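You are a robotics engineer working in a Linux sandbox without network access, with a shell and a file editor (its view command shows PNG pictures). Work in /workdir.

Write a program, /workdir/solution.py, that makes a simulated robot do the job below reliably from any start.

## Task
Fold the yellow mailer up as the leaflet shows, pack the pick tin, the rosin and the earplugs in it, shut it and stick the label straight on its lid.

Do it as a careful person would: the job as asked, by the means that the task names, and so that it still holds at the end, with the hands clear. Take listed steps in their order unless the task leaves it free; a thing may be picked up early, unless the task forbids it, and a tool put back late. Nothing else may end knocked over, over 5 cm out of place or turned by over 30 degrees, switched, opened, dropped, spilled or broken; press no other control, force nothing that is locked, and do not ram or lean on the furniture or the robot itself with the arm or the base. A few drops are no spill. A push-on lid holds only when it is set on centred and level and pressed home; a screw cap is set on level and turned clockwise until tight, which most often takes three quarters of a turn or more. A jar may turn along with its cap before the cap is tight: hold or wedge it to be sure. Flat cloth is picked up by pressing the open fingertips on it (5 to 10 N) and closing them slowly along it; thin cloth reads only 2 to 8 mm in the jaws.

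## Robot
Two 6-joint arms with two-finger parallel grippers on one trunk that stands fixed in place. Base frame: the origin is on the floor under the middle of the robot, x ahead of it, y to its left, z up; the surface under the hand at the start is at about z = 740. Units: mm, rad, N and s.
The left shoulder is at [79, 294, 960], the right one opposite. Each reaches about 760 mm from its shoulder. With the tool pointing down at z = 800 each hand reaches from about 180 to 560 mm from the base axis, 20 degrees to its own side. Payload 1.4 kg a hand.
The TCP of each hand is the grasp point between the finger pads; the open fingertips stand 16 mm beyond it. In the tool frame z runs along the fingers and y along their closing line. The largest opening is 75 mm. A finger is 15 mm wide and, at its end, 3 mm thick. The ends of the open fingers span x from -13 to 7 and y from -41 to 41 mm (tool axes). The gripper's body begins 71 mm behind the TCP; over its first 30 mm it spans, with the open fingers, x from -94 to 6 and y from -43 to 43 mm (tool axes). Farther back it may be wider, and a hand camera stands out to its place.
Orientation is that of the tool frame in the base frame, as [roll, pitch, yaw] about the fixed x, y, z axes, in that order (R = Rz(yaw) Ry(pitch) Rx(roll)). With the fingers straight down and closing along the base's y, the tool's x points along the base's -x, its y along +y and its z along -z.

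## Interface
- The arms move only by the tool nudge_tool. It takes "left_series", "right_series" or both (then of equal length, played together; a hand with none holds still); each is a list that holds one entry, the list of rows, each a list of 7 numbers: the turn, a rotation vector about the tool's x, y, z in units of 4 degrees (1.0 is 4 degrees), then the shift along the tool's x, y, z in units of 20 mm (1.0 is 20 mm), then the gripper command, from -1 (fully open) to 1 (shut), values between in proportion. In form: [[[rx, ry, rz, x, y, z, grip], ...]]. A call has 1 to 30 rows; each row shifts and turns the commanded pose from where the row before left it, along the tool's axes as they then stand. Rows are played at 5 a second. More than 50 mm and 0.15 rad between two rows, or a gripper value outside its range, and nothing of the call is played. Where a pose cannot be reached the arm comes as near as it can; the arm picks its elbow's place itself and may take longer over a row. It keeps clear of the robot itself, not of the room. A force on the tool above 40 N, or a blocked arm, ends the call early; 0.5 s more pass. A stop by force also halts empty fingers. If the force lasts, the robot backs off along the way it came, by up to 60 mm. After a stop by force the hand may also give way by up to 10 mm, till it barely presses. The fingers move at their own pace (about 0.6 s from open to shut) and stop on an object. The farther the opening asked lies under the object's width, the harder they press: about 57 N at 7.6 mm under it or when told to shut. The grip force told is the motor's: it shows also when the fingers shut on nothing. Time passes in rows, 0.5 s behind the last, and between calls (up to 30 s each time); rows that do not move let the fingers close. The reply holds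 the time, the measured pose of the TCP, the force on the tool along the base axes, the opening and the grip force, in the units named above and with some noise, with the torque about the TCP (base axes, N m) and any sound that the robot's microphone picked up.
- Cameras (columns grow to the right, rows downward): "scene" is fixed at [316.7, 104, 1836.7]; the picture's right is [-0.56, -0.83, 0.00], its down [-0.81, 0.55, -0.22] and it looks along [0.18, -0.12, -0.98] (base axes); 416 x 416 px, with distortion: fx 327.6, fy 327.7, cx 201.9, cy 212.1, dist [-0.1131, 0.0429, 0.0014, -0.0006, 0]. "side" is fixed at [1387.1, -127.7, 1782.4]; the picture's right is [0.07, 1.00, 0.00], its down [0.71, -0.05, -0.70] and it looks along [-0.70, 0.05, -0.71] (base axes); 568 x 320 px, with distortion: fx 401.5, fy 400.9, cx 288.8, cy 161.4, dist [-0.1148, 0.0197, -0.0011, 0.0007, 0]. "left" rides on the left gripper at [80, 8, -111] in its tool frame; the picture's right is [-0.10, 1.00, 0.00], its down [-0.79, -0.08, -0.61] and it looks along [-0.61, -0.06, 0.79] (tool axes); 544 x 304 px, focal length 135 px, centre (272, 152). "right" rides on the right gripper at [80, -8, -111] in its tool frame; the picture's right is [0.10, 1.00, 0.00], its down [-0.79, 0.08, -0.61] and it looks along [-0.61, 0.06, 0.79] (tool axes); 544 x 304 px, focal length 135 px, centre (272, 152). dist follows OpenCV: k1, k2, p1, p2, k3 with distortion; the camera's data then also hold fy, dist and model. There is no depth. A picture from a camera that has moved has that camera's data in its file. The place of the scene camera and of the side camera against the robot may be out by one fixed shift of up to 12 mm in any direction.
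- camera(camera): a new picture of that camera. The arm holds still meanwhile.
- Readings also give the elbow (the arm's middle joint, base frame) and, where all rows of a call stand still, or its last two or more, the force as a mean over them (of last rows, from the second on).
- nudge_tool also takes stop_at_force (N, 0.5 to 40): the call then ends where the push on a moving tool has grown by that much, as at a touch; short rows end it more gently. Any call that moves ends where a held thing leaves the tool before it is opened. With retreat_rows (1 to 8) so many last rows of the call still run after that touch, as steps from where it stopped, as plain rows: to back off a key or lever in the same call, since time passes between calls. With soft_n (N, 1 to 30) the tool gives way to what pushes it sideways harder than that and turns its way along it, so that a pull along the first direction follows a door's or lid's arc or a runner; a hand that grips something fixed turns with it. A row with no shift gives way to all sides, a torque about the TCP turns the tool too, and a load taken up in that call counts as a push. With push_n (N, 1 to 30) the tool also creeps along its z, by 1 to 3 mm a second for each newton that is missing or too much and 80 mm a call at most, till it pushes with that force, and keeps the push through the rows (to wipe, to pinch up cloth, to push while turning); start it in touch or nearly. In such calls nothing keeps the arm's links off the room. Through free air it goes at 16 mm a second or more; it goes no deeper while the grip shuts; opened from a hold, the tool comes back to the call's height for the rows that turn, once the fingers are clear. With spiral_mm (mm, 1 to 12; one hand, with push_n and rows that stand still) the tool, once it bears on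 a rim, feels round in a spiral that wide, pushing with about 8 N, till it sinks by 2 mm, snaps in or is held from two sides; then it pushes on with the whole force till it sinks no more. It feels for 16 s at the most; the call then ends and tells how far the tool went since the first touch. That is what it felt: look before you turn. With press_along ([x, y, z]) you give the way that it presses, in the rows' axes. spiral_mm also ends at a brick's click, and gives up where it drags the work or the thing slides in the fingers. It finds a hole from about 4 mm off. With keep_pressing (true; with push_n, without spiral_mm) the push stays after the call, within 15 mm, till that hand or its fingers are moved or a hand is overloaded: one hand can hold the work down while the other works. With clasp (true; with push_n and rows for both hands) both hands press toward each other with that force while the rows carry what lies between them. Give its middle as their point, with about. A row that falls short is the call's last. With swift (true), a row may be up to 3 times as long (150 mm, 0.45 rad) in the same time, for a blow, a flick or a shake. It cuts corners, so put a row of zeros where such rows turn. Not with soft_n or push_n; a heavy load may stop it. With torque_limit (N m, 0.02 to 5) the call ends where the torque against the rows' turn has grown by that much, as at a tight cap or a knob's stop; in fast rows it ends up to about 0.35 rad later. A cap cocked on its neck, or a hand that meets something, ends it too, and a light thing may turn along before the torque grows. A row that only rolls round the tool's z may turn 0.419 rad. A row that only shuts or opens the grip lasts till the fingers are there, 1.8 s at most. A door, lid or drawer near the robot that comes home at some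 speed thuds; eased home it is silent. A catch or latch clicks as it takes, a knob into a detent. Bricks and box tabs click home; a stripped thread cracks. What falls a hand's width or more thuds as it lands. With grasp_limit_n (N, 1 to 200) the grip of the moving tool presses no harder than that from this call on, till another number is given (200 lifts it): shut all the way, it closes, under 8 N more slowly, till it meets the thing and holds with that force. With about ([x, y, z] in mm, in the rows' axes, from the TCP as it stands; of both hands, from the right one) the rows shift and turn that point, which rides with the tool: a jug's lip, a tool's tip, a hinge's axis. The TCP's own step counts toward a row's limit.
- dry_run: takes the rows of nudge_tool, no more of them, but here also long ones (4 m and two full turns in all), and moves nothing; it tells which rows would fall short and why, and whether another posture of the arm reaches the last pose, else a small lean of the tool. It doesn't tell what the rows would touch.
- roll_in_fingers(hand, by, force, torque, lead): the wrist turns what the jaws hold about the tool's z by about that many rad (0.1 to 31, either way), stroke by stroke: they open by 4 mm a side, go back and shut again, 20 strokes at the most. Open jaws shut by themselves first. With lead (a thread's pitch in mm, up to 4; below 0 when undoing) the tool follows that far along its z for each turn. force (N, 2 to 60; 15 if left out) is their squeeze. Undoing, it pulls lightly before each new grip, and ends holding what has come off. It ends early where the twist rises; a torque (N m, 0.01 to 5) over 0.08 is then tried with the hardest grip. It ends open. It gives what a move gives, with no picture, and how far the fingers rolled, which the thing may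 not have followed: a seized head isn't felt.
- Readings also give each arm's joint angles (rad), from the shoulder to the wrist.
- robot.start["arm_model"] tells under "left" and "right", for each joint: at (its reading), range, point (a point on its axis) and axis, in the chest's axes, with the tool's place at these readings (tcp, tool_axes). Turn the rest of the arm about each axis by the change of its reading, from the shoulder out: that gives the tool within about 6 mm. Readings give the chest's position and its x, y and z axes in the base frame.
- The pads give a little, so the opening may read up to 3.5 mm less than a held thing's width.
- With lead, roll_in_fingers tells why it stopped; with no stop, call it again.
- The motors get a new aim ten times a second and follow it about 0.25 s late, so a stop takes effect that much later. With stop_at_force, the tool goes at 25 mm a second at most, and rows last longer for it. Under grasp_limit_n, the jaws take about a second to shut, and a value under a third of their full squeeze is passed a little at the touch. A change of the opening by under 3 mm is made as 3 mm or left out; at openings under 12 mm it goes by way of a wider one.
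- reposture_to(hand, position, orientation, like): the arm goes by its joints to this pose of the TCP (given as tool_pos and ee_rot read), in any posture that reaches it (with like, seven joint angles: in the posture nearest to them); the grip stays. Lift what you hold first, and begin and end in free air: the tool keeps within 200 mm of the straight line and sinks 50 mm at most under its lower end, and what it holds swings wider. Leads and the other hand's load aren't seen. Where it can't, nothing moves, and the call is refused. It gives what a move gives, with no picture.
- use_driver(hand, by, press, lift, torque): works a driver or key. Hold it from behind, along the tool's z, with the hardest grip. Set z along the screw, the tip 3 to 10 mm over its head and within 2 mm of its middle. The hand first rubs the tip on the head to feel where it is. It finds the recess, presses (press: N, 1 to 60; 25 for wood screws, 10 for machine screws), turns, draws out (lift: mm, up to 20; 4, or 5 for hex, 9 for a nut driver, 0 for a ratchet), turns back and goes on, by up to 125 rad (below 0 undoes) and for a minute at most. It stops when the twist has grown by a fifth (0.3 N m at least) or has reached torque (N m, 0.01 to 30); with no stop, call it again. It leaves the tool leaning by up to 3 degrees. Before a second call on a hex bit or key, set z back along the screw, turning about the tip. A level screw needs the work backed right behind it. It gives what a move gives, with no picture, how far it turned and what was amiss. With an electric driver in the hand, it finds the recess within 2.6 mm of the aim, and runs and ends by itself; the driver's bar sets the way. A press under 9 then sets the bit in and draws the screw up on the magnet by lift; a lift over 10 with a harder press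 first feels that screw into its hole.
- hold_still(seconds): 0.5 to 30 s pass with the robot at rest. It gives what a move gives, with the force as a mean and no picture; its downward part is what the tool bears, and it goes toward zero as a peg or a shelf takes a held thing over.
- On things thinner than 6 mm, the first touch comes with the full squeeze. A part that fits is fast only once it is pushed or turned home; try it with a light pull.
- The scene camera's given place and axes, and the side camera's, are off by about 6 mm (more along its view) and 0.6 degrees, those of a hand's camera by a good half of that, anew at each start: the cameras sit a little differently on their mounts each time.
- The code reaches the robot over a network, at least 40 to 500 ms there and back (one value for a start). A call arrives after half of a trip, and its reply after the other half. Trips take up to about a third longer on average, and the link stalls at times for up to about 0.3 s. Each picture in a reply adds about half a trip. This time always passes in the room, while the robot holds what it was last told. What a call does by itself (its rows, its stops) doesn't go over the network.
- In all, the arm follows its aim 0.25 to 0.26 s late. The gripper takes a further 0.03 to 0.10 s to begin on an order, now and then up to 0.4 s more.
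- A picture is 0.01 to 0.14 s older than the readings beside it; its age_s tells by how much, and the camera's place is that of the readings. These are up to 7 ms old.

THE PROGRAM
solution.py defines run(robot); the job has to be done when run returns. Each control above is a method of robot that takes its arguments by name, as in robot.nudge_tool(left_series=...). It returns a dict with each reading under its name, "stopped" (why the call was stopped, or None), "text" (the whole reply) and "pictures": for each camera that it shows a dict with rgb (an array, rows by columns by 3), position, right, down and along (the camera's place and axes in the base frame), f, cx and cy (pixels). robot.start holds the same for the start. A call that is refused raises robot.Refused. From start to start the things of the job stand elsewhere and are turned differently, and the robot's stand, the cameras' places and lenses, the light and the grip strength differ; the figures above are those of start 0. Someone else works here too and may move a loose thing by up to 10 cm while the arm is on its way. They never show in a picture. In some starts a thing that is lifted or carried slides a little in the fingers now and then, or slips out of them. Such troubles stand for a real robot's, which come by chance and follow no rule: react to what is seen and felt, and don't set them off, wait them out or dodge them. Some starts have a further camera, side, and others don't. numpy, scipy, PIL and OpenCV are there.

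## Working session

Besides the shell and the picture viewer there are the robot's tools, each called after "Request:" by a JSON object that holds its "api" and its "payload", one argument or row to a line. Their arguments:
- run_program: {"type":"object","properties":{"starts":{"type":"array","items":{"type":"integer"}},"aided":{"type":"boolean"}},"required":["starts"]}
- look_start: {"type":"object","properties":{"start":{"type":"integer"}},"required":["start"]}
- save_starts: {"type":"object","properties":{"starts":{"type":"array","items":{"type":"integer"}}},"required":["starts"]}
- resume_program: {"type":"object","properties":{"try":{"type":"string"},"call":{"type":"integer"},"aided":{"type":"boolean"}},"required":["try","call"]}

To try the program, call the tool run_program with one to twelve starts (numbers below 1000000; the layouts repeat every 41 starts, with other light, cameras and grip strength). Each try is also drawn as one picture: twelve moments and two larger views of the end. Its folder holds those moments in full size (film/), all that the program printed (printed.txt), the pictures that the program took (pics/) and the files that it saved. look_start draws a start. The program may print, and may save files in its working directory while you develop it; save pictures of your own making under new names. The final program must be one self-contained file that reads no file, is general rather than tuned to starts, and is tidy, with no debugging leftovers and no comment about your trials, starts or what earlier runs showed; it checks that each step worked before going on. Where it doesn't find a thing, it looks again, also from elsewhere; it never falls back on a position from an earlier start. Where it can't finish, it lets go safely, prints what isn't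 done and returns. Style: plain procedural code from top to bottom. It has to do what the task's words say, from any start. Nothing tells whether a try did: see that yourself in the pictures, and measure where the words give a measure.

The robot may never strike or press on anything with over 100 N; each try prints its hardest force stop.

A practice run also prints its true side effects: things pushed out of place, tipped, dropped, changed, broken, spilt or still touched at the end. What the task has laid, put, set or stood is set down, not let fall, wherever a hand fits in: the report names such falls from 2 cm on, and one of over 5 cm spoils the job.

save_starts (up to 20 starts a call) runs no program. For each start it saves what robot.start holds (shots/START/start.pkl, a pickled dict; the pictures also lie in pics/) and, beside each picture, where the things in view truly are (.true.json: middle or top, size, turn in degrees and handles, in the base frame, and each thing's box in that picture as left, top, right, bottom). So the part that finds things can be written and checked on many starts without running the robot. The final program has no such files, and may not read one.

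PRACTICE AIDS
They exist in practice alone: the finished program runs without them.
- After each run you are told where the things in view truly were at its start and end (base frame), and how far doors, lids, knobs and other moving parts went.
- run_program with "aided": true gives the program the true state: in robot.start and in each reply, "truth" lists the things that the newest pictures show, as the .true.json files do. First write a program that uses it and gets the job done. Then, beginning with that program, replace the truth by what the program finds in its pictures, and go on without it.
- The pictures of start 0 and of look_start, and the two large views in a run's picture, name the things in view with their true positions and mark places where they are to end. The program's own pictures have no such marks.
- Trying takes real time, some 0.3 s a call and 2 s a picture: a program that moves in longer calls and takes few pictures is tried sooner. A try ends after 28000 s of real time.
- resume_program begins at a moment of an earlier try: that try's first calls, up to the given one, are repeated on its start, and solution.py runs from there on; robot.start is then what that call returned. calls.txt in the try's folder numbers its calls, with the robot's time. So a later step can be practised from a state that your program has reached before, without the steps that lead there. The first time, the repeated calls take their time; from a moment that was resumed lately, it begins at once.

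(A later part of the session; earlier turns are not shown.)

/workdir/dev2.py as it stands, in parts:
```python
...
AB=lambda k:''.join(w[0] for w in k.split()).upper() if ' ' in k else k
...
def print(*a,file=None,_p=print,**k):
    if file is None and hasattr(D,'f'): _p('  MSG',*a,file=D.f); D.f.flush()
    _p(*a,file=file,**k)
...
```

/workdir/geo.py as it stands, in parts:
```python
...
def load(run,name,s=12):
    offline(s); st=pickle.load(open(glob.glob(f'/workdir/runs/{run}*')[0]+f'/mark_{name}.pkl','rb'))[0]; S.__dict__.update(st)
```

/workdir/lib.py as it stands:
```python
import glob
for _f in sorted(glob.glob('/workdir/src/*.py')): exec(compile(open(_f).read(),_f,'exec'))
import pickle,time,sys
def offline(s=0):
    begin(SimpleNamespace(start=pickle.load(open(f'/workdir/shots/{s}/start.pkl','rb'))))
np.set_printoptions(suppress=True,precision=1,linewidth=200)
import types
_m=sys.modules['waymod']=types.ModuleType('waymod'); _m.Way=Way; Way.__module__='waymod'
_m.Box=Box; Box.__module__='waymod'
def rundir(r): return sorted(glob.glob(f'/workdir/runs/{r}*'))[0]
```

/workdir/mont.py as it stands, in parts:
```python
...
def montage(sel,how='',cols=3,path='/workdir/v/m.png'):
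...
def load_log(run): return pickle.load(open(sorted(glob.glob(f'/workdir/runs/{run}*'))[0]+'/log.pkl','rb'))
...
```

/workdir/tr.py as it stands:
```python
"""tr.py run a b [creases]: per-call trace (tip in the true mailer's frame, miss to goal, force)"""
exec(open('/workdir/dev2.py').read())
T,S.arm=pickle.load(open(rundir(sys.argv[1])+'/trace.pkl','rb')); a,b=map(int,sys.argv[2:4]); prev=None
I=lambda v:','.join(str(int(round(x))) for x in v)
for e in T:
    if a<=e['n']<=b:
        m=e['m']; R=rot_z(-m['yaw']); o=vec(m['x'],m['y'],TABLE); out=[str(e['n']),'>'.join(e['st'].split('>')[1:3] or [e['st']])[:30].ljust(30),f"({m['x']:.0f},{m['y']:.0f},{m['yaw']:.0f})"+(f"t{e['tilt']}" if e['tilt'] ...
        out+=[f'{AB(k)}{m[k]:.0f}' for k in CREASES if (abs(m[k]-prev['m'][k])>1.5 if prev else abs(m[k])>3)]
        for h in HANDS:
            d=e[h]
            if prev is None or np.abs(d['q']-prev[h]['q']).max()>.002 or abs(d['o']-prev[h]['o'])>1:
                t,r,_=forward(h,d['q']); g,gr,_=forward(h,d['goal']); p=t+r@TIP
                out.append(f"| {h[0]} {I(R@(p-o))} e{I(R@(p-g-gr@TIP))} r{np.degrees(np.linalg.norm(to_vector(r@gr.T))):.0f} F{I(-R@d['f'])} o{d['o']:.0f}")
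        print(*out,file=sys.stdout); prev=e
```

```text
truly, at the end (base frame, mm): yellow mailer middle [379.0, -32.0, 741.0], turned -70.0 degrees; pick tin middle [394.0, -60.0, 751.0], turned 18.0 degrees; yellow mailer inside top [383.0, -31.0, 743.0], turned -70.0 degrees; rosin middle [376.0, 1.0, 751.0], turned 19.0 degrees; earplugs middle [395.0, -50.0, 768.0], turned 18.0 degrees; label middle [381.0, -60.0, 815.0], turned -71.0 degrees; yellow mailer right wall top middle [413.0, -127.0, 816.0], turned to 88.9 degrees (shut 90.0, open 0.0); yellow mailer left wall top middle [345.0, 62.0, 816.0], turned to 83.3 degrees (shut 90.0, open 0.0); yellow mailer right front ear middle [382.0, -138.0, 777.0], turned to 89.5 degrees (shut 90.0, open 0.0); yellow mailer right outer wall middle [414.0, -130.0, 779.0], turned to 89.6 degrees (shut 90.0, open 0.0); yellow mailer left back ear middle [375.0, 73.0, 777.0], turned to 89.5 degrees (shut 90.0, open 0.0); yellow mailer right lid wing middle [412.0, -118.0, 786.0], turned to 89.6 degrees (shut 90.0, open 0.0); yellow mailer right inner wall middle [412.0, -123.0, 779.0], turned to 90.5 degrees (shut 90.0, open 0.0); yellow mailer left outer wall middle [344.0, 65.0, 779.0], turned to 89.7 degrees (shut 90.0, open 0.0); yellow mailer left lid wing middle [350.0, 55.0, 786.0], turned to 89.2 degrees (shut 90.0, open 0.0); yellow mailer left inner wall middle [347.0, 58.0, 780.0], turned to 96.1 degrees (shut 90.0, open 0.0)
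truly, parts that move: yellow mailer right front ear turns from 90 (shut) to 0 (open) degrees: -0 at the start, -22.9 to 147.8 on the way, 89.5 at the end; yellow mailer right outer wall turns from 90 (shut) to 0 (open) degrees: -0 at the start, -0 to 90.4 on the way, 89.6 at the end; yellow mailer right wall top turns from 90 (shut) to 0 (open) degrees: 0 at the start, -0.2 to 89.8 on the way, 88.9 at the end; yellow mailer right inner wall turns from 90 (shut) to 0 (open) degrees: 0 at the start, 0 to 135.5 on the way, 90.5 at the end; yellow mailer front wall turns from 90 (shut) to 0 (open) degrees: 0 at the start, 0 to 143.2 on the way, 89.4 at the end; yellow mailer right back ear turns from 90 (shut) to 0 (open) degrees: 0 at the start, -12.5 to 146.9 on the way, 89.5 at the end; yellow mailer back wall turns from 90 (shut) to 0 (open) degrees: -0 at the start, -0 to 142 on the way, 91 at the end; yellow mailer left front ear turns from 90 (shut) to 0 (open) degrees: -0 at the start, -1.2 to 143.1 on the way, 89.5 at the end

start 6: the program ran to its end; ended at 1362 s after 677 calls; force stops 0; side effects: merch mailer flap is still touched; picture: runs/089_start6/film.png
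truly, at the start (base frame, mm): yellow mailer middle [343.0, -87.0, 741.0], turned -55.0 degrees; pick tin middle [266.0, 276.0, 748.0], turned -85.0 degrees; yellow mailer inside top [346.0, -85.0, 743.0], turned -55.0 degrees; rosin middle [497.0, 275.0, 748.0], turned 150.0 degrees; earplugs middle [374.0, 256.0, 748.0], turned -91.0 degrees; label middle [332.0, -441.0, 815.0], turned -117.0 degrees; yellow mailer right front ear middle [337.0, -245.0, 741.0], turned to -0.0 degrees (shut 90.0, open 0.0); yellow mailer right outer wall middle [423.0, -203.0, 741.0], turned to -0.0 degrees (shut 90.0, open 0.0); yellow mailer front wall middle [264.0, -142.0, 741.0], turned to 0.0 degrees (shut 90.0, open 0.0); yellow mailer right wall top middle [446.0, -236.0, 741.0], turned to 0.0 degrees (shut 90.0, open 0.0); yellow mailer right back ear middle [493.0, -137.0, 741.0], turned to 0.0 degrees (shut 90.0, open 0.0); yellow mailer right inner wall middle [469.0, -268.0, 741.0], turned to 0.0 degrees (shut 90.0, open 0.0); yellow mailer back wall middle [422.0, -32.0, 741.0], turned to -0.0 degrees (shut 90.0, open 0.0); yellow mailer left inner wall middle [217.0, 94.0, 741.0], turned to 0.0 degrees (shut 90.0, open 0.0); yellow mailer left back ear middle [349.0, 71.0, 741.0], turned to 0.0 degrees (shut 90.0, open 0.0); yellow mailer left wall top middle [240.0, 61.0, 741.0], turned to 0.0 degrees (shut 90.0, open 0.0)
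truly, at the end (base frame, mm): yellow mailer middle [390.0, -45.0, 741.0], turned -97.0 degrees; pick tin middle [396.0, -75.0, 751.0], turned -8.0 degrees; yellow mailer inside top [394.0, -45.0, 743.0], turned -97.0 degrees; rosin middle [407.0, -14.0, 751.0], turned 173.0 degrees; earplugs middle [393.0, -68.0, 768.0], turned 172.0 degrees; label middle [332.0, -441.0, 815.0], turned -117.0 degrees; yellow mailer right lid wing middle [437.0, -171.0, 873.0], turned to 0.1 degrees (shut 90.0, open 0.0); yellow mailer left lid wing middle [472.0, 65.0, 872.0], turned to -14.4 degrees (shut 90.0, open 0.0); yellow mailer right wall top middle [379.0, -144.0, 816.0], turned to 83.6 degrees (shut 90.0, open 0.0); yellow mailer right outer wall middle [378.0, -147.0, 779.0], turned to 89.7 degrees (shut 90.0, open 0.0); yellow mailer left wall top middle [402.0, 55.0, 816.0], turned to 82.5 degrees (shut 90.0, open 0.0); yellow mailer right back ear middle [411.0, -148.0, 777.0], turned to 89.5 degrees (shut 90.0, open 0.0); yellow mailer right inner wall middle [379.0, -140.0, 780.0], turned to 95.8 degrees (shut 90.0, open 0.0); yellow mailer left back ear middle [434.0, 51.0, 777.0], turned to 89.5 degrees (shut 90.0, open 0.0); yellow mailer right front ear middle [346.0, -140.0, 777.0], turned to 89.5 degrees (shut 90.0, open 0.0); yellow mailer left outer wall middle [402.0, 58.0, 779.0], turned to 89.7 degrees (shut 90.0, open 0.0)
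truly, parts that move: yellow mailer right front ear turns from 90 (shut) to 0 (open) degrees: -0 at the start, -24.8 to 145.7 on the way, 89.5 at the end; yellow mailer right outer wall turns from 90 (shut) to 0 (open) degrees: -0 at the start, -2.4 to 90.4 on the way, 89.7 at the end; yellow mailer front wall turns from 90 (shut) to 0 (open) degrees: 0 at the start, 0 to 142.4 on the way, 89.4 at the end; yellow mailer right wall top turns from 90 (shut) to 0 (open) degrees: 0 at the start, -2.7 to 84.7 on the way, 83.6 at the end; yellow mailer right back ear turns from 90 (shut) to 0 (open) degrees: 0 at the start, -5.8 to 149 on the way, 89.5 at the end; yellow mailer right inner wall turns from 90 (shut) to 0 (open) degrees: 0 at the start, -0.1 to 139.2 on the way, 95.8 at the end; yellow mailer back wall turns from 90 (shut) to 0 (open) degrees: -0 at the start, -0.1 to 143.6 on the way, 89.9 at the end; yellow mailer left inner wall turns from 90 (shut) to 0 (open) degrees: 0 at the start, 0 to 132.4 on the way, 96.8 at the end
packing the pick tin: the pick tin is not in the fingers

start 9: the program ran to its end; ended at 1573 s after 756 calls; force stops 1, the hardest at 40 N; side effects: none; picture: runs/089_start9/film.png
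truly, at the start (base frame, mm): yellow mailer middle [342.0, -113.0, 741.0], turned -73.0 degrees; pick tin middle [254.0, 283.0, 748.0], turned -121.0 degrees; yellow mailer inside top [346.0, -112.0, 743.0], turned -73.0 degrees; rosin middle [495.0, 343.0, 748.0], turned 67.0 degrees; earplugs middle [362.0, 280.0, 748.0], turned -96.0 degrees; label middle [329.0, -460.0, 815.0], turned -79.0 degrees; yellow mailer front wall middle [250.0, -140.0, 741.0], turned to 0.0 degrees (shut 90.0, open 0.0); yellow mailer back wall middle [434.0, -85.0, 741.0], turned to -0.0 degrees (shut 90.0, open 0.0); yellow mailer left front ear middle [215.0, -19.0, 741.0], turned to -0.0 degrees (shut 90.0, open 0.0); yellow mailer left outer wall middle [302.0, 22.0, 741.0], turned to -0.0 degrees (shut 90.0, open 0.0); yellow mailer right front ear middle [287.0, -261.0, 741.0], turned to -0.0 degrees (shut 90.0, open 0.0); yellow mailer right outer wall middle [382.0, -248.0, 741.0], turned to -0.0 degrees (shut 90.0, open 0.0); yellow mailer left inner wall middle [279.0, 98.0, 741.0], turned to 0.0 degrees (shut 90.0, open 0.0); yellow mailer left wall top middle [290.0, 60.0, 741.0], turned to 0.0 degrees (shut 90.0, open 0.0); yellow mailer left back ear middle [397.0, 35.0, 741.0], turned to 0.0 degrees (shut 90.0, open 0.0); yellow mailer right back ear middle [469.0, -207.0, 741.0], turned to 0.0 degrees (shut 90.0, open 0.0)
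truly, at the end (base frame, mm): yellow mailer middle [377.0, -30.0, 741.0], turned -68.0 degrees; pick tin middle [386.0, -57.0, 751.0], turned -159.0 degrees; yellow mailer inside top [380.0, -28.0, 743.0], turned -68.0 degrees; rosin middle [375.0, 6.0, 751.0], turned 22.0 degrees; earplugs middle [387.0, -49.0, 768.0], turned -160.0 degrees; label middle [385.0, -51.0, 815.0], turned -69.0 degrees; yellow mailer left wall top middle [339.0, 63.0, 816.0], turned to 81.0 degrees (shut 90.0, open 0.0); yellow mailer right wall top middle [415.0, -122.0, 816.0], turned to 87.3 degrees (shut 90.0, open 0.0); yellow mailer right front ear middle [384.0, -135.0, 777.0], turned to 89.5 degrees (shut 90.0, open 0.0); yellow mailer left back ear middle [368.0, 75.0, 777.0], turned to 89.5 degrees (shut 90.0, open 0.0); yellow mailer left outer wall middle [338.0, 66.0, 779.0], turned to 89.7 degrees (shut 90.0, open 0.0); yellow mailer left lid wing middle [344.0, 56.0, 786.0], turned to 91.3 degrees (shut 90.0, open 0.0); yellow mailer right outer wall middle [416.0, -125.0, 779.0], turned to 89.6 degrees (shut 90.0, open 0.0); yellow mailer left inner wall middle [340.0, 60.0, 780.0], turned to 98.4 degrees (shut 90.0, open 0.0); yellow mailer right lid wing middle [413.0, -114.0, 786.0], turned to 89.2 degrees (shut 90.0, open 0.0); yellow mailer right inner wall middle [413.0, -119.0, 779.0], turned to 92.1 degrees (shut 90.0, open 0.0)
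truly, parts that move: yellow mailer front wall turns from 90 (shut) to 0 (open) degrees: 0 at the start, 0 to 141.8 on the way, 89.4 at the end; yellow mailer back wall turns from 90 (shut) to 0 (open) degrees: -0 at the start, -0 to 142.6 on the way, 90.9 at the end; yellow mailer left front ear turns from 90 (shut) to 0 (open) degrees: -0 at the start, -1.2 to 143.7 on the way, 89.5 at the end; yellow mailer left outer wall turns from 90 (shut) to 0 (open) degrees: -0 at the start, -0.1 to 92.1 on the way, 89.7 at the end; yellow mailer right front ear turns from 90 (shut) to 0 (open) degrees: -0 at the start, -24.4 to 149.8 on the way, 89.5 at the end; yellow mailer right outer wall turns from 90 (shut) to 0 (open) degrees: -0 at the start, -0 to 90.4 on the way, 89.6 at the end; yellow mailer left inner wall turns from 90 (shut) to 0 (open) degrees: 0 at the start, 0 to 130.3 on the way, 98.4 at the end; yellow mailer left wall top turns from 90 (shut) to 0 (open) degrees: 0 at the start, -2.4 to 86.9 on the way, 81 at the end

start 13: the program ran to its end; ended at 1472 s after 789 calls; force stops 1, the hardest at 40 N; side effects: none; picture: runs/089_start13/film.png
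truly, at the start (base frame, mm): yellow mailer middle [320.0, -131.0, 741.0], turned -53.0 degrees; pick tin middle [266.0, 226.0, 748.0], turned -62.0 degrees; yellow mailer inside top [323.0, -128.0, 743.0], turned -53.0 degrees; rosin middle [485.0, 317.0, 748.0], turned 12.0 degrees; earplugs middle [359.0, 244.0, 748.0], turned -84.0 degrees; label middle [359.0, -462.0, 815.0], turned -92.0 degrees; yellow mailer right outer wall middle [404.0, -243.0, 741.0], turned to -0.0 degrees (shut 90.0, open 0.0); yellow mailer front wall middle [243.0, -188.0, 741.0], turned to 0.0 degrees (shut 90.0, open 0.0); yellow mailer right front ear middle [320.0, -289.0, 741.0], turned to -0.0 degrees (shut 90.0, open 0.0); yellow mailer right wall top middle [428.0, -276.0, 741.0], turned to 0.0 degrees (shut 90.0, open 0.0); yellow mailer back wall middle [397.0, -73.0, 741.0], turned to -0.0 degrees (shut 90.0, open 0.0); yellow mailer right back ear middle [471.0, -176.0, 741.0], turned to 0.0 degrees (shut 90.0, open 0.0); yellow mailer right inner wall middle [452.0, -308.0, 741.0], turned to 0.0 degrees (shut 90.0, open 0.0); yellow mailer left back ear middle [321.0, 27.0, 741.0], turned to 0.0 degrees (shut 90.0, open 0.0); yellow mailer left inner wall middle [188.0, 46.0, 741.0], turned to 0.0 degrees (shut 90.0, open 0.0); yellow mailer left wall top middle [212.0, 14.0, 741.0], turned to 0.0 degrees (shut 90.0, open 0.0)
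truly, at the end (base frame, mm): yellow mailer middle [380.0, -34.0, 741.0], turned -71.0 degrees; pick tin middle [398.0, -56.0, 751.0], turned 19.0 degrees; yellow mailer inside top [384.0, -33.0, 743.0], turned -71.0 degrees; rosin middle [377.0, 3.0, 751.0], turned 18.0 degrees; earplugs middle [402.0, -45.0, 768.0], turned 21.0 degrees; label middle [388.0, -57.0, 815.0], turned -72.0 degrees; yellow mailer right wall top middle [413.0, -129.0, 815.0], turned to 92.9 degrees (shut 90.0, open 0.0); yellow mailer left wall top middle [347.0, 61.0, 816.0], turned to 82.5 degrees (shut 90.0, open 0.0); yellow mailer right front ear middle [382.0, -139.0, 777.0], turned to 89.5 degrees (shut 90.0, open 0.0); yellow mailer left back ear middle [377.0, 71.0, 777.0], turned to 89.5 degrees (shut 90.0, open 0.0); yellow mailer right outer wall middle [414.0, -132.0, 779.0], turned to 89.6 degrees (shut 90.0, open 0.0); yellow mailer right lid wing middle [411.0, -119.0, 786.0], turned to 93.5 degrees (shut 90.0, open 0.0); yellow mailer right inner wall middle [412.0, -125.0, 779.0], turned to 86.5 degrees (shut 90.0, open 0.0); yellow mailer left outer wall middle [346.0, 64.0, 779.0], turned to 89.7 degrees (shut 90.0, open 0.0); yellow mailer left lid wing middle [351.0, 54.0, 786.0], turned to 89.2 degrees (shut 90.0, open 0.0); yellow mailer left inner wall middle [348.0, 57.0, 780.0], turned to 96.9 degrees (shut 90.0, open 0.0)
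truly, parts that move: yellow mailer right outer wall turns from 90 (shut) to 0 (open) degrees: -0 at the start, -0 to 90.4 on the way, 89.6 at the end; yellow mailer front wall turns from 90 (shut) to 0 (open) degrees: 0 at the start, 0 to 142.6 on the way, 89.4 at the end; yellow mailer right front ear turns from 90 (shut) to 0 (open) degrees: -0 at the start, -20.6 to 149.2 on the way, 89.5 at the end; yellow mailer right wall top turns from 90 (shut) to 0 (open) degrees: 0 at the start, -0.1 to 93.1 on the way, 92.9 at the end; yellow mailer back wall turns from 90 (shut) to 0 (open) degrees: -0 at the start, -0 to 142.1 on the way, 91 at the end; yellow mailer right back ear turns from 90 (shut) to 0 (open) degrees: 0 at the start, -1.1 to 155.8 on the way, 89.5 at the end; yellow mailer right inner wall turns from 90 (shut) to 0 (open) degrees: 0 at the start, -0.1 to 138.4 on the way, 86.5 at the end; yellow mailer left back ear turns from 90 (shut) to 0 (open) degrees: 0 at the start, -14.6 to 142 on the way, 89.5 at the end
folding in the right front ear: stopped in row 4 (right hand): the force on the tool passed its limit at 40 N (the readings are from after the stop); the commanded pose is now the measured one
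folding the right side: the inner wall does not roll in

start 15: the program ran to its end; ended at 1570 s after 821 calls; force stops 0; side effects: none; picture: runs/089_start15/film.png
truly, at the start (base frame, mm): yellow mailer middle [368.0, 55.0, 741.0], turned -128.0 degrees; pick tin middle [287.0, 335.0, 748.0], turned -101.0 degrees; yellow mailer inside top [372.0, 52.0, 743.0], turned -128.0 degrees; rosin middle [507.0, 436.0, 748.0], turned -21.0 degrees; earplugs middle [379.0, 386.0, 748.0], turned -89.0 degrees; label middle [384.0, -346.0, 815.0], turned -105.0 degrees; label feeder middle [420.0, -356.0, 777.0], turned -105.0 degrees; yellow mailer left front ear middle [372.0, 212.0, 741.0], turned to -0.0 degrees (shut 90.0, open 0.0); yellow mailer left inner wall middle [504.0, 228.0, 741.0], turned to 0.0 degrees (shut 90.0, open 0.0); yellow mailer left wall top middle [480.0, 197.0, 741.0], turned to 0.0 degrees (shut 90.0, open 0.0); yellow mailer left outer wall middle [455.0, 165.0, 741.0], turned to -0.0 degrees (shut 90.0, open 0.0); yellow mailer front wall middle [293.0, 114.0, 741.0], turned to 0.0 degrees (shut 90.0, open 0.0); yellow mailer right lid wing middle [444.0, -157.0, 741.0], turned to 0.0 degrees (shut 90.0, open 0.0); yellow mailer right inner wall middle [233.0, -119.0, 741.0], turned to 0.0 degrees (shut 90.0, open 0.0); yellow mailer right back ear middle [365.0, -103.0, 741.0], turned to 0.0 degrees (shut 90.0, open 0.0); yellow mailer left back ear middle [521.0, 96.0, 741.0], turned to 0.0 degrees (shut 90.0, open 0.0)
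truly, at the end (base frame, mm): yellow mailer middle [383.0, -23.0, 741.0], turned -70.0 degrees; pick tin middle [392.0, -48.0, 751.0], turned -162.0 degrees; yellow mailer inside top [387.0, -22.0, 743.0], turned -70.0 degrees; rosin middle [377.0, 17.0, 751.0], turned 19.0 degrees; earplugs middle [402.0, -33.0, 768.0], turned 19.0 degrees; label middle [393.0, -45.0, 815.0], turned -71.0 degrees; yellow mailer right wall top middle [417.0, -117.0, 816.0], turned to 81.5 degrees (shut 90.0, open 0.0); yellow mailer left wall top middle [349.0, 71.0, 816.0], turned to 80.1 degrees (shut 90.0, open 0.0); yellow mailer right front ear middle [386.0, -128.0, 777.0], turned to 89.5 degrees (shut 90.0, open 0.0); yellow mailer left back ear middle [379.0, 82.0, 777.0], turned to 89.5 degrees (shut 90.0, open 0.0); yellow mailer right outer wall middle [418.0, -120.0, 779.0], turned to 89.7 degrees (shut 90.0, open 0.0); yellow mailer left outer wall middle [348.0, 74.0, 779.0], turned to 89.7 degrees (shut 90.0, open 0.0); label feeder middle [420.0, -356.0, 777.0], turned -105.0 degrees; yellow mailer left lid wing middle [353.0, 64.0, 786.0], turned to 89.2 degrees (shut 90.0, open 0.0); yellow mailer right lid wing middle [416.0, -109.0, 786.0], turned to 90.3 degrees (shut 90.0, open 0.0); yellow mailer right inner wall middle [416.0, -114.0, 780.0], turned to 97.9 degrees (shut 90.0, open 0.0)
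truly, parts that move: yellow mailer left front ear turns from 90 (shut) to 0 (open) degrees: -0 at the start, -1.2 to 142.9 on the way, 89.5 at the end; yellow mailer left inner wall turns from 90 (shut) to 0 (open) degrees: 0 at the start, 0 to 133.1 on the way, 99.2 at the end; yellow mailer left wall top turns from 90 (shut) to 0 (open) degrees: 0 at the start, -2.6 to 82.2 on the way, 80.1 at the end; yellow mailer left outer wall turns from 90 (shut) to 0 (open) degrees: -0 at the start, -0 to 90.6 on the way, 89.7 at the end; yellow mailer front wall turns from 90 (shut) to 0 (open) degrees: 0 at the start, -0.1 to 141.8 on the way, 89.4 at the end; yellow mailer right lid wing turns from 90 (shut) to 0 (open) degrees: 0 at the start, 0 to 151.7 on the way, 90.3 at the end; yellow mailer right inner wall turns from 90 (shut) to 0 (open) degrees: 0 at the start, 0 to 137.8 on the way, 97.9 at the end; yellow mailer right back ear turns from 90 (shut) to 0 (open) degrees: 0 at the start, -1.1 to 147.3 on the way, 89.5 at the end

start 16: the program ran to its end; ended at 1677 s after 769 calls; force stops 0; side effects: none; picture: runs/089_start16/film.png
truly, at the start (base frame, mm): yellow mailer middle [380.0, -100.0, 741.0], turned -123.0 degrees; pick tin middle [282.0, 254.0, 748.0], turned -104.0 degrees; yellow mailer inside top [383.0, -102.0, 743.0], turned -123.0 degrees; rosin middle [507.0, 278.0, 748.0], turned 97.0 degrees; earplugs middle [373.0, 177.0, 748.0], turned -109.0 degrees; label middle [385.0, -474.0, 815.0], turned -119.0 degrees; yellow mailer left front ear middle [370.0, 58.0, 741.0], turned to -0.0 degrees (shut 90.0, open 0.0); yellow mailer right front ear middle [232.0, -153.0, 741.0], turned to -0.0 degrees (shut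 90.0, open 0.0); yellow mailer right outer wall middle [303.0, -217.0, 741.0], turned to -0.0 degrees (shut 90.0, open 0.0); yellow mailer front wall middle [300.0, -47.0, 741.0], turned to 0.0 degrees (shut 90.0, open 0.0); yellow mailer right wall top middle [281.0, -251.0, 741.0], turned to 0.0 degrees (shut 90.0, open 0.0); yellow mailer left outer wall middle [457.0, 18.0, 741.0], turned to -0.0 degrees (shut 90.0, open 0.0); yellow mailer left wall top middle [479.0, 52.0, 741.0], turned to 0.0 degrees (shut 90.0, open 0.0); yellow mailer right back ear middle [390.0, -257.0, 741.0], turned to 0.0 degrees (shut 90.0, open 0.0); yellow mailer right inner wall middle [259.0, -284.0, 741.0], turned to 0.0 degrees (shut 90.0, open 0.0); yellow mailer left inner wall middle [501.0, 85.0, 741.0], turned to 0.0 degrees (shut 90.0, open 0.0)
truly, at the end (base frame, mm): yellow mailer middle [386.0, -31.0, 741.0], turned -65.0 degrees; pick tin middle [405.0, -57.0, 751.0], turned -157.0 degrees; yellow mailer inside top [390.0, -29.0, 743.0], turned -65.0 degrees; rosin middle [380.0, 1.0, 751.0], turned -155.0 degrees; earplugs middle [398.0, -53.0, 768.0], turned -156.0 degrees; label middle [396.0, -51.0, 815.0], turned -66.0 degrees; yellow mailer left wall top middle [344.0, 60.0, 816.0], turned to 84.2 degrees (shut 90.0, open 0.0); yellow mailer right wall top middle [428.0, -122.0, 816.0], turned to 84.6 degrees (shut 90.0, open 0.0); yellow mailer left back ear middle [373.0, 73.0, 777.0], turned to 89.5 degrees (shut 90.0, open 0.0); yellow mailer right front ear middle [398.0, -136.0, 777.0], turned to 89.5 degrees (shut 90.0, open 0.0); yellow mailer left outer wall middle [342.0, 63.0, 779.0], turned to 89.7 degrees (shut 90.0, open 0.0); yellow mailer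 left lid wing middle [350.0, 50.0, 786.0], turned to 96.4 degrees (shut 90.0, open 0.0); yellow mailer left inner wall middle [345.0, 56.0, 780.0], turned to 95.3 degrees (shut 90.0, open 0.0); yellow mailer right outer wall middle [430.0, -125.0, 779.0], turned to 89.7 degrees (shut 90.0, open 0.0); yellow mailer right lid wing middle [427.0, -114.0, 786.0], turned to 89.2 degrees (shut 90.0, open 0.0); yellow mailer right inner wall middle [427.0, -119.0, 780.0], turned to 94.9 degrees (shut 90.0, open 0.0)
truly, parts that move: yellow mailer left front ear turns from 90 (shut) to 0 (open) degrees: -0 at the start, -1.2 to 144.7 on the way, 89.5 at the end; yellow mailer right front ear turns from 90 (shut) to 0 (open) degrees: -0 at the start, -23.7 to 148.3 on the way, 89.5 at the end; yellow mailer right outer wall turns from 90 (shut) to 0 (open) degrees: -0 at the start, -1.5 to 90.4 on the way, 89.7 at the end; yellow mailer front wall turns from 90 (shut) to 0 (open) degrees: 0 at the start, 0 to 142.6 on the way, 89.4 at the end; yellow mailer right wall top turns from 90 (shut) to 0 (open) degrees: 0 at the start, -2.7 to 86 on the way, 84.6 at the end; yellow mailer left outer wall turns from 90 (shut) to 0 (open) degrees: -0 at the start, -0 to 91.1 on the way, 89.7 at the end; yellow mailer left wall top turns from 90 (shut) to 0 (open) degrees: 0 at the start, -2.7 to 85.4 on the way, 84.2 at the end; yellow mailer right back ear turns from 90 (shut) to 0 (open) degrees: 0 at the start, -1.1 to 144.7 on the way, 89.5 at the end

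start 18: the program ran to its end; ended at 1489 s after 767 calls; force stops 1, the hardest at 40 N; side effects: none; picture: runs/089_start18/film.png
truly, at the start (base frame, mm): yellow mailer middle [419.0, -24.0, 741.0], turned -107.0 degrees; pick tin middle [315.0, 361.0, 748.0], turned -82.0 degrees; yellow mailer inside top [423.0, -25.0, 743.0], turned -107.0 degrees; rosin middle [547.0, 400.0, 748.0], turned 3.0 degrees; earplugs middle [433.0, 296.0, 748.0], turned -71.0 degrees; label middle [412.0, -400.0, 815.0], turned -101.0 degrees; label feeder middle [449.0, -407.0, 777.0], turned -101.0 degrees; yellow mailer left inner wall middle [484.0, 187.0, 741.0], turned to 0.0 degrees (shut 90.0, open 0.0); yellow mailer left front ear middle [366.0, 125.0, 741.0], turned to -0.0 degrees (shut 90.0, open 0.0); yellow mailer right inner wall middle [354.0, -235.0, 741.0], turned to 0.0 degrees (shut 90.0, open 0.0); yellow mailer left wall top middle [473.0, 149.0, 741.0], turned to 0.0 degrees (shut 90.0, open 0.0); yellow mailer left outer wall middle [461.0, 110.0, 741.0], turned to -0.0 degrees (shut 90.0, open 0.0); yellow mailer right wall top middle [366.0, -197.0, 741.0], turned to 0.0 degrees (shut 90.0, open 0.0); yellow mailer right outer wall middle [378.0, -158.0, 741.0], turned to -0.0 degrees (shut 90.0, open 0.0); yellow mailer front wall middle [328.0, 4.0, 741.0], turned to 0.0 degrees (shut 90.0, open 0.0); yellow mailer right front ear middle [291.0, -117.0, 741.0], turned to -0.0 degrees (shut 90.0, open 0.0)
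truly, at the end (base frame, mm): yellow mailer middle [389.0, -15.0, 741.0], turned -68.0 degrees; pick tin middle [407.0, -39.0, 751.0], turned 21.0 degrees; yellow mailer inside top [392.0, -14.0, 743.0], turned -68.0 degrees; rosin middle [384.0, 21.0, 751.0], turned 22.0 degrees; earplugs middle [410.0, -30.0, 768.0], turned 21.0 degrees; label middle [398.0, -35.0, 815.0], turned -69.0 degrees; yellow mailer right wall top middle [426.0, -108.0, 816.0], turned to 86.0 degrees (shut 90.0, open 0.0); yellow mailer left wall top middle [351.0, 78.0, 816.0], turned to 87.8 degrees (shut 90.0, open 0.0); yellow mailer right front ear middle [396.0, -120.0, 777.0], turned to 89.5 degrees (shut 90.0, open 0.0); yellow mailer left back ear middle [380.0, 90.0, 777.0], turned to 89.5 degrees (shut 90.0, open 0.0); yellow mailer right outer wall middle [428.0, -111.0, 779.0], turned to 89.6 degrees (shut 90.0, open 0.0); yellow mailer left outer wall middle [349.0, 81.0, 779.0], turned to 89.6 degrees (shut 90.0, open 0.0); yellow mailer left lid wing middle [355.0, 70.0, 786.0], turned to 90.8 degrees (shut 90.0, open 0.0); yellow mailer right lid wing middle [425.0, -100.0, 786.0], turned to 89.2 degrees (shut 90.0, open 0.0); yellow mailer right inner wall middle [425.0, -104.0, 780.0], turned to 93.4 degrees (shut 90.0, open 0.0); yellow mailer left inner wall middle [352.0, 74.0, 779.0], turned to 91.7 degrees (shut 90.0, open 0.0)
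truly, parts that move: yellow mailer left inner wall turns from 90 (shut) to 0 (open) degrees: 0 at the start, 0 to 132.8 on the way, 91.7 at the end; yellow mailer left front ear turns from 90 (shut) to 0 (open) degrees: -0 at the start, -1.2 to 148.1 on the way, 89.5 at the end; yellow mailer right inner wall turns from 90 (shut) to 0 (open) degrees: 0 at the start, 0 to 138.8 on the way, 93.4 at the end; yellow mailer left wall top turns from 90 (shut) to 0 (open) degrees: 0 at the start, -2.8 to 89 on the way, 87.8 at the end; yellow mailer left outer wall turns from 90 (shut) to 0 (open) degrees: -0 at the start, -0 to 91 on the way, 89.6 at the end; yellow mailer right wall top turns from 90 (shut) to 0 (open) degrees: 0 at the start, -2.7 to 86.4 on the way, 86 at the end; yellow mailer right outer wall turns from 90 (shut) to 0 (open) degrees: -0 at the start, -0.5 to 90.4 on the way, 89.6 at the end; yellow mailer front wall turns from 90 (shut) to 0 (open) degrees: 0 at the start, 0 to 141.7 on the way, 89.3 at the end
```

```bash
cd /workdir; cat > res.py <<'EOF'
"""res.py run: one line per start"""
exec(open('/workdir/dev2.py').read())
for d in sorted(glob.glob(f'/workdir/runs/{sys.argv[1]}_*')):
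    T,S.arm=pickle.load(open(d+'/trace.pkl','rb')); m=T[-1]['m']; L=open(d+'/out.txt').read().split('\n')
    bad=[f'{AB(k)}{m[k]:.0f}' for k in CREASES if abs(m[k]-90)>(3 if k.split()[-1] not in('rim','inner','wing') else 14)]
    lid=[e['m']['lid'] for e in T if 'label' in e['st'] or 'press_lid' in e['st']]
    lab=[l for l in L if '; label' in l]
    print(d.split('start')[-1],f"lid{m['lid']:.0f}(min {min(lid or [0]):.0f})",*bad,f"maxtuck{max(e['m']['tuck'] for e in T if e['m']):.0f}",lab[-1].split('; ')[-1] if lab else '',[l[:170] for l in L if 'FAILED' in l],[l[6:70] for l in L if 'MSG' in l])
EOF
python res.py 089; sed -n '/stage fold_sides/,/stage pack/p' runs/089_start8/out.txt | cut -c1-220; tail -12 runs/089_start6/out.txt | cut -c1-250
```

```text
13 lid91(min -0) maxtuck128 label [0.0, -24.0, 75.0] yaw -1.0 tilt 2 [] ['folding in the right front ear: stopped in row 4 (right hand): t', 'folding the right side: the inner wall does not roll in']
15 lid91(min -0) maxtuck132 label [2.0, -24.0, 75.0] yaw -1.0 tilt 2 [] []
16 lid91(min -0) maxtuck114 label [1.0, -22.0, 75.0] yaw -1.0 tilt 2 [] []
18 lid91(min -0) maxtuck124 label [1.0, -22.0, 75.0] yaw -1.0 tilt 2 [] []
19 lid91(min -0) maxtuck125 label [2.0, -19.0, 75.0] yaw 0.0 tilt 2 [] []
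3 lid91(min -0) maxtuck129 label [-8.0, -27.0, 75.0] yaw -1.0 tilt 2 [] []
30 lid91(min -0) maxtuck130 label [2.0, -18.0, 75.0] yaw 0.0 tilt 2 [] []
38 lid91(min -0) maxtuck128 label [-10.0, -21.0, 75.0] yaw 0.0 tilt 2 [] []
4 lid91(min -0) maxtuck136 label [0.0, -20.0, 75.0] yaw -1.0 tilt 2 [] ['raising the front wall: a pose was out of reach', 'shutting the lid: the lid does not go down']
6 lid-1(min -0) lid-1 tuck-2 LW-14 RW0 maxtuck-0  ["FAILED GiveUp('the earplugs was not found') pack_items:41>achieve:78>achieve:90>attempt:79>marked:77><lambda>:41>pack:126>pick_up:69>seek_item:66>seek:73>seek:61"] ['packing the pick tin: the pick tin is not in the fingers']
8 lid91(min -0) LFE84 LBE83 LO15 LR38 LI62 maxtuck131 label [-1.0, -22.0, 75.0] yaw 0.0 tilt 2 [] ['raising the front wall: a pose was out of reach', 'moving the mailer: stopped in row 1 (left hand): the force on th']
9 lid91(min -0) maxtuck127 label [-0.0, -22.0, 75.0] yaw -1.0 tilt 2 [] []
== 395 t805 r996 stage fold_sides
== 395 t805 r996 folding the left side
   T (399,-1,1.9) front85 back82 LFE84 LBE83 LW-14 LI54 RFE89 RBE88  | 0.6 0.7 
== 426 t866 r1085 folding the left side
   T (400,-1,0.9) front84 back81 LFE84 LBE83 LW-14 LO46 LI38 RFE89 RBE88  | 0.7 
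== 448 t923 r1167 folding the left side
  ! 470 attempt:79>fold_side:416>latch:397 stopped in row 8 (right hand): the force on the tool passed its limit at 40 N (the reading ['heard: click, click']
   T (406,-7,1.9) front85 back83 LFE84 LBE83 LW-14 LO51 LR41 LI72 RFE89 RBE87  | 0.6 0.8 LFE-45 LBE-17
== 489 t1010 r1302 folding the right side
   T (406,-7,1.9) front85 back82 LFE84 LBE83 LW-14 LO49 LR41 LI70 RFE89 RBE87 RI59  | 0.6 LFE-45 LBE-17 LO+41 LR+49 LI+20 RI-8
== 513 t1071 r1382 folding the right side
   T (407,-8,1.9) front85 back82 LFE84 LBE83 LW-14 LO49 LR41 LI70 RFE89 RBE88 RO50 RI33  | 0.6 0.6 y+4 LFE-45 LBE-17 LO+41 LR+49 LI+20
== 539 t1131 r1476 folding the right side
  ! 565 attempt:79>fold_side:416>latch:397  ['heard: click, click']
   T (408,-8,1.9) front87 back87 LFE84 LBE84 LW-14 LO48 LR41 LI70 RFE90 RBE90 RO90 RR84 RI95  | 0.6 LFE-45 LBE-18 LO+42 LR+49 LI+20 RI-9
== 579 t1223 r1631 stage pack_items
   in box pick tin [9.7, -26.9, 11.0] tilt 0 seen True
== 608 t1234 r1631 packing the rosin
   saw rosin [545.0, 360.0] yaw -32 err [-7.4, 7.2] -0.3
   T (396,-4,2.4) front89 back89 LFE90 LBE90 LW-16 LO90 LR83 LI97 RFE90 RBE90 RO90 RR84 RI96  | 0.6 LFE+15 LBE+13 LR+7 LI-7 RFE-6 RR+6
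   in box rosin [12.0, 34.1, 11.0] tilt 0 seen True
== 632 t1275 r1677 packing the earplugs
   saw earplugs [445.0, 360.0] yaw 87 err [-8.6, 6.1] -0.3
   T (396,-4,2.4) front89 back89 LFE90 LBE90 LW-16 LO90 LR83 LI97 RFE90 RBE90 RO90 RR84 RI96  | 0.6 LFE+15 LBE+13 LR+7 LI-7 RFE-6 RR+6
   in box earplugs [2.2, -21.3, 28.0] tilt 0 seen False
== 661 t1324 r1730 packing the earplugs
FAILED GiveUp('the earplugs was not found') pack_items:41>achieve:78>achieve:90>attempt:79>marked:77><lambda>:41>pack:126>pick_up:69>seek_item:66>seek:73>seek:61
end call 677 t 1362 real 1784 cpu 101
```

```bash
cd /workdir; cat src/50_pack.py; python tr.py 089_start8 462 476 | cut -c1-220; grep -h "stopped in" runs/089_start{9,18,13,8}/out.txt | cut -c1-150
```

```text
# ---------------------------------------------------------------- packing

PACKED = {'pick tin': (3, -28, 0), 'rosin': (3, 35, 0), 'earplugs': (3, -20, 16)}   # the earplugs lie on the tin
HELD = vec(-1, 0, 10) - rot_y(28) @ (7, 0, 0)   # an item's middle in the tool frame, a little ahead of the pads


def gap_between(box, other):
    corners = corners_of(box)
    return box_distance(np.linspace(corners, np.roll(corners, -1, axis=0), 12), other).min()


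def first_free(hand, ways):
    """The first of these ways to an item that the hand can reach from above."""
    for slack, way in itertools.product((2, 8, SLACK), ways):
        postures = [joints_for(hand, raised(way, by), slack=slack) for by in (0, 70)]
        if all(q is not None for q in postures) and room(hand, postures, ('table', *ITEMS)).min() > 5:
            return way
    raise Mishap('the item lies where it cannot be reached')


def push_item(name, x, y):
    """Slide an item over the table under a fingertip, first sideways and then forward or back."""
    box = seek_item(name)
    top = box.middle + box.size[2] / 2 * UP
    ways = [Way(top, tool(0, np.clip((top[0] - 330) / 10, -12, 12) + tilt, roll)) for tilt, roll in ((0, 0), (10, -25), (15, -40))]
    hold('left', top, first_free('left', ways).rot, 5)
    missed = where('left').point[2] < top[2] - 8
    for corner in () if missed else (vec(top[0], y, top[2]), vec(x, y, top[2])):
        before, S.arm['left'].holding = S.arm['left'].holding, S.arm['left'].holding._replace(point=corner)
        move('left', S.arm['left'].holding._replace(force=2 * unit(corner - before.point) - 5 * UP), step=10, rest=1)
    let_go('left')
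    S.things[name] = box if missed else box._replace(middle=vec(x, y, box.middle[2]))


def make_room():
    """Put the items in a row, out of the blank's way and with room for the fingers between them."""
    def is_handy(name):
        box = S.things[name]
        return (corners_of(box)[:, 1].min() > S.work[1] + 300 and 290 < box.middle[0] < 580
                and all(gap_between(box, S.things[other]) > 18 for other in ITEMS if other != name))

    row = max(S.work[1] + 358, placed(S.mailer, EDGE_PANEL, EDGE_POINT)[:, 1].max() + 65)
    for name in ITEMS:
        seek_item(name)
    for _ in range(9):
        lanes = dict(zip(sorted(ITEMS, key=lambda name: S.things[name].middle[0]), (320, 430, 535)))
        shifts = {name: vec(lanes[name], row) - S.things[name].middle[:2] for name in lanes if not is_handy(name)}
        shifts = {name: shift for name, shift in shifts.items() if np.hypot(*shift) > 12}
        if not shifts:
            return
        name = max(shifts, key=lambda name: lanes[name] * np.sign(shifts[name][0]))
        push_item(name, lanes[name], row)
        for name in ITEMS:
            seek_item(name)


def item_grip(name, box):
    """A grip across an item with the hand leaning as it must in the box."""
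    point = box.middle + (10.5 - box.size[2] / 2) * UP
    fingers = [point + rot_z(box.yaw) @ (0, side * (box.size[1] / 2 + 10), 0) for side in (1, -1)]
    if any(box_distance(np.array(fingers), S.things[other]).min() < 8 for other in ITEMS if other in S.things and other != name):
        raise Mishap(f'the {name} lies too near another item')
    return first_free('left', [Way(point, tool(wrap(box.yaw + half_turn), 28), tip=HELD) for half_turn in (0, 180)])


def pick_up(name):
    box, width = seek_item(name), ITEMS[name][1]
    try:
        item_grip(name, box)
    except Mishap:
        push_item(name, 370, S.mailer['y'] + 235)
        box = seek_item(name)
    for _ in range(4):
        travel('left', raised(item_grip(name, box), 55), min(OPEN, width + 24), rest=1)
        settle('left')
        before, (box, exact) = box, find_item(snap('left'), name, box.middle * (1, 1, 0) + TABLE * UP, 40)
        box = S.things[name] = box if exact else seek_item(name)
        if np.linalg.norm(box.middle - before.middle) < 6:
            break
    grip = item_grip(name, box)
    move('left', raised(grip, 25), grip, step=8, rest=1)
    settle('left')
    set_jaws('left', SHUT, rest=6, grasp_limit_n=14)
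    del S.things[name]
    S.arm['left'].source = grip
    move('left', raised(grip, 30), step=8, rest=1)
    S.arm['left'].load = [(*(HELD + rot_y(28) @ (x, y * width / 4, 2)), 14) for x in (-36, -12, 12, 36) for y in (-1, 1)]


def check_held(name):
    if abs(opening('left') - ITEMS[name][1] + 1) > 4.5:
        S.arm['left'].load = []
        S.fallen.append(name)
        raise Mishap(f'the {name} is not in the fingers')


def carry(over):
    """Take the item to this place over the box: level and low as far as the side wall, where the arm can do that."""
    start, beside = where('left', HELD), over._replace(point=spot(-25, 175, 42))
    twist = to_vector(over.rot @ start.rot.T)
    ways = [Way(start.point + share * (beside.point - start.point), from_vector(min(1, 1.6 * share) * twist) @ start.rot,
                tip=HELD) for share in np.linspace(0.1, 1, 10)]
    ways += [raised(beside, 62), over._replace(point=over.point + along(-25, 30)), over]
    postures = [*itertools.accumulate(ways, lambda q, way: q if q is None else joints_for('left', way, q, 10),
                                      initial=S.arm['left'].goal)]
    if all(q is not None for q in postures) and room('left', postures, ITEMS).min() > 0:
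        move('left', *ways, step=22, rest=1)
    else:
        travel('left', over, rest=1)


def set_down(name, place, height):
    """Lower an item into the box and move it up to the back wall, so that the tuck flap has room in front."""
    end = place._replace(point=place.point + along(9, 0))
    move('left', raised(place, 8), step=10)
    move('left', raised(place, 4), raised(end, 3), raised(end, 0, down=1.5), step=3, rest=2)
    set_jaws('left', ITEMS[name][1] + 12, grasp_limit_n=200)
    S.arm['left'].load = []
    move('left', raised(end, 8), raised(place, 25), raised(place, height), step=12)


def pack(name):
    if not S.arm['left'].load:
        pick_up(name)
    check_held(name)
    x, y, z = PACKED[name]
    place = Way(spot(x, y, CARD + z + 10.5), facing('left', 0, 28), tip=HELD)
    carry(raised(place, 92 - z))
    settle('left')
    snap('left')
    check_held(name)
    set_down(name, place, 95 - z)
    snap('left')


def lies_in_box(name):
    floor = spot(0, 0, CARD + PACKED[name][2])
    boxes = [find_thing(view, name, floor, 60)[0] for view in S.views]
    places = [rot_z(-S.mailer['yaw']) @ (box.middle - floor) for box in boxes if box]
    return not S.arm['left'].load and any(abs(x) < 45 and abs(y) < 85 for x, y, _ in places)
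462 fold_side:416>latch:394        (400,-0,1) front83 back81 LFE90 LBE90 LW-14 LO90 LR56 LI124 RFE89 RBE88 | l 20,99,26 e7,-1,7 r2 F1,-1,-14 o8 | r -9,-36,5 e-3,-2,0 r1 F0,0,-17 o0
463 fold_side:416>latch:395        (400,-0,1) LI121 | l 20,98,25 e7,-2,7 r2 F1,-1,-14 o12 | r -9,-36,5 e-2,-2,0 r1 F0,0,-17 o0
464 fold_side:416>latch:397        (400,-0,1) LR57 | l 20,98,26 e7,-3,7 r1 F2,-2,-6 o13 | r -9,-36,5 e-3,-3,-1 r1 F0,0,-17 o0
465 fold_side:416>latch:398        (400,-0,1) LR65 LI113 | l 14,102,18 e1,1,-1 r1 F1,-1,-28 o13 | r -9,-36,5 e-3,-2,-1 r1 F0,0,-16 o0
466 fold_side:416>latch:397        (400,-0,1) LI115 | l 20,100,25 e7,-2,6 r2 F3,-3,-8 o13
467 fold_side:416>latch:398        (400,-0,1) LR71 LI109 | l 15,103,19 e2,1,1 r1 F1,-1,-26 o13
468 fold_side:416>latch:397        (400,-0,1) LR73 LI107 | l 20,100,25 e8,-2,6 r2 F1,-3,-6 o13 | r -10,-37,4 e-3,-3,-1 r1 F0,1,-17 o0
469 fold_side:416>latch:398        (400,-0,1) LR79 LI101 | l 16,103,19 e3,0,0 r1 F2,-2,-26 o13 | r -9,-36,4 e-3,-2,-1 r1 F0,0,-16 o0
470 fold_side:416>latch:397        (407,-8,1)t1z3 LR75 LI105 | l 19,100,29 e13,-11,10 r6 F4,-6,-7 o11 | r -12,-26,9 e1,0,4 r1 F0,0,-17 o0
471 fold_side:416>latch:397        (407,-8,2) front87 back86 | l 20,101,29 e0,1,0 r1 F0,0,0 o14 | r -14,-29,5 e-1,-3,0 r1 F2,3,-17 o0
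472 fold_side:416>latch:401        (407,-8,2) | l 11,103,21 e3,-5,2 r2 F-2,4,-18 o19 | r -15,-29,4 e-1,-3,-2 r1 F1,2,-16 o0
473 fold_side:416>latch:403        (407,-8,2) | l 13,104,24 e5,-4,3 r2 F0,1,-2 o20 | r -15,-28,4 e-1,-3,-1 r1 F1,1,-18 o0
474 fold_side:416>latch:404        (407,-8,2) | l 12,106,24 e4,-2,4 r2 F-1,1,-1 o26
475 fold_side:416>latch:407        (406,-7,2) front85 back83 LFE84 LBE83 LO51 LR41 LI72 | l 6,108,107 e-3,1,-6 r3 F0,0,1 o26 | r -14,-29,5 e-1,-2,-1 r1 F2,2,-16 o0
476 fold_side:423>let_go:59        (406,-7,2) | r -12,-28,8 e2,1,2 r1 F0,0,-4 o0
  ! 425 attempt:79>fold_side:416>latch:398 stopped in row 5 (right hand): the force on the tool passed its limit at 40 N (the reading []
  ! 495 attempt:79>fold_side:416>latch:397 stopped in row 5 (left hand): the force on the tool passed its limit at 40 N (the readings []
  ! 320 attempt:79>fold_ear:316>bend_over:294 stopped in row 4 (right hand): the force on the tool passed its limit at 40 N (the reading []
  MSG folding in the right front ear: stopped in row 4 (right hand): the force on the tool passed its limit at 40 N (the readings are from after the s
  ! 470 attempt:79>fold_side:416>latch:397 stopped in row 8 (right hand): the force on the tool passed its limit at 40 N (the reading ['heard: click, 
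  ! 582 put_at:175>attempt:79><lambda>:175>shift_mailer:160>drag:147 stopped in row 1 (left hand): the force on the tool passed its limit at 40 N (the
  MSG moving the mailer: stopped in row 1 (left hand): the force on the tool passed its limit at 40 N (the readings are from after the stop); the comm
```

```bash
cd /workdir; cat > /tmp/q.py <<'EOF'
exec(open('/workdir/mont.py').read())
L=load_log('089_start6'); print([(e['n'],e['cam'],e['by']) for e in L if e['n']>650]); montage([e for e in L if e['n']>650][:9])
EOF
python /tmp/q.py
```

```text
[(651, 'left', 'pack'), (656, 'left', 'pack'), (659, 'left', 'observe'), (660, 'right', 'observe'), (661, 'scene', 'observe'), (663, 'left', 'look'), (665, 'left', 'look'), (667, 'left', 'look'), (669, 'left', 'look'), (671, 'left', 'look'), (673, 'left', 'look'), (675, 'left', 'look'), (677, 'left', 'look')]
```

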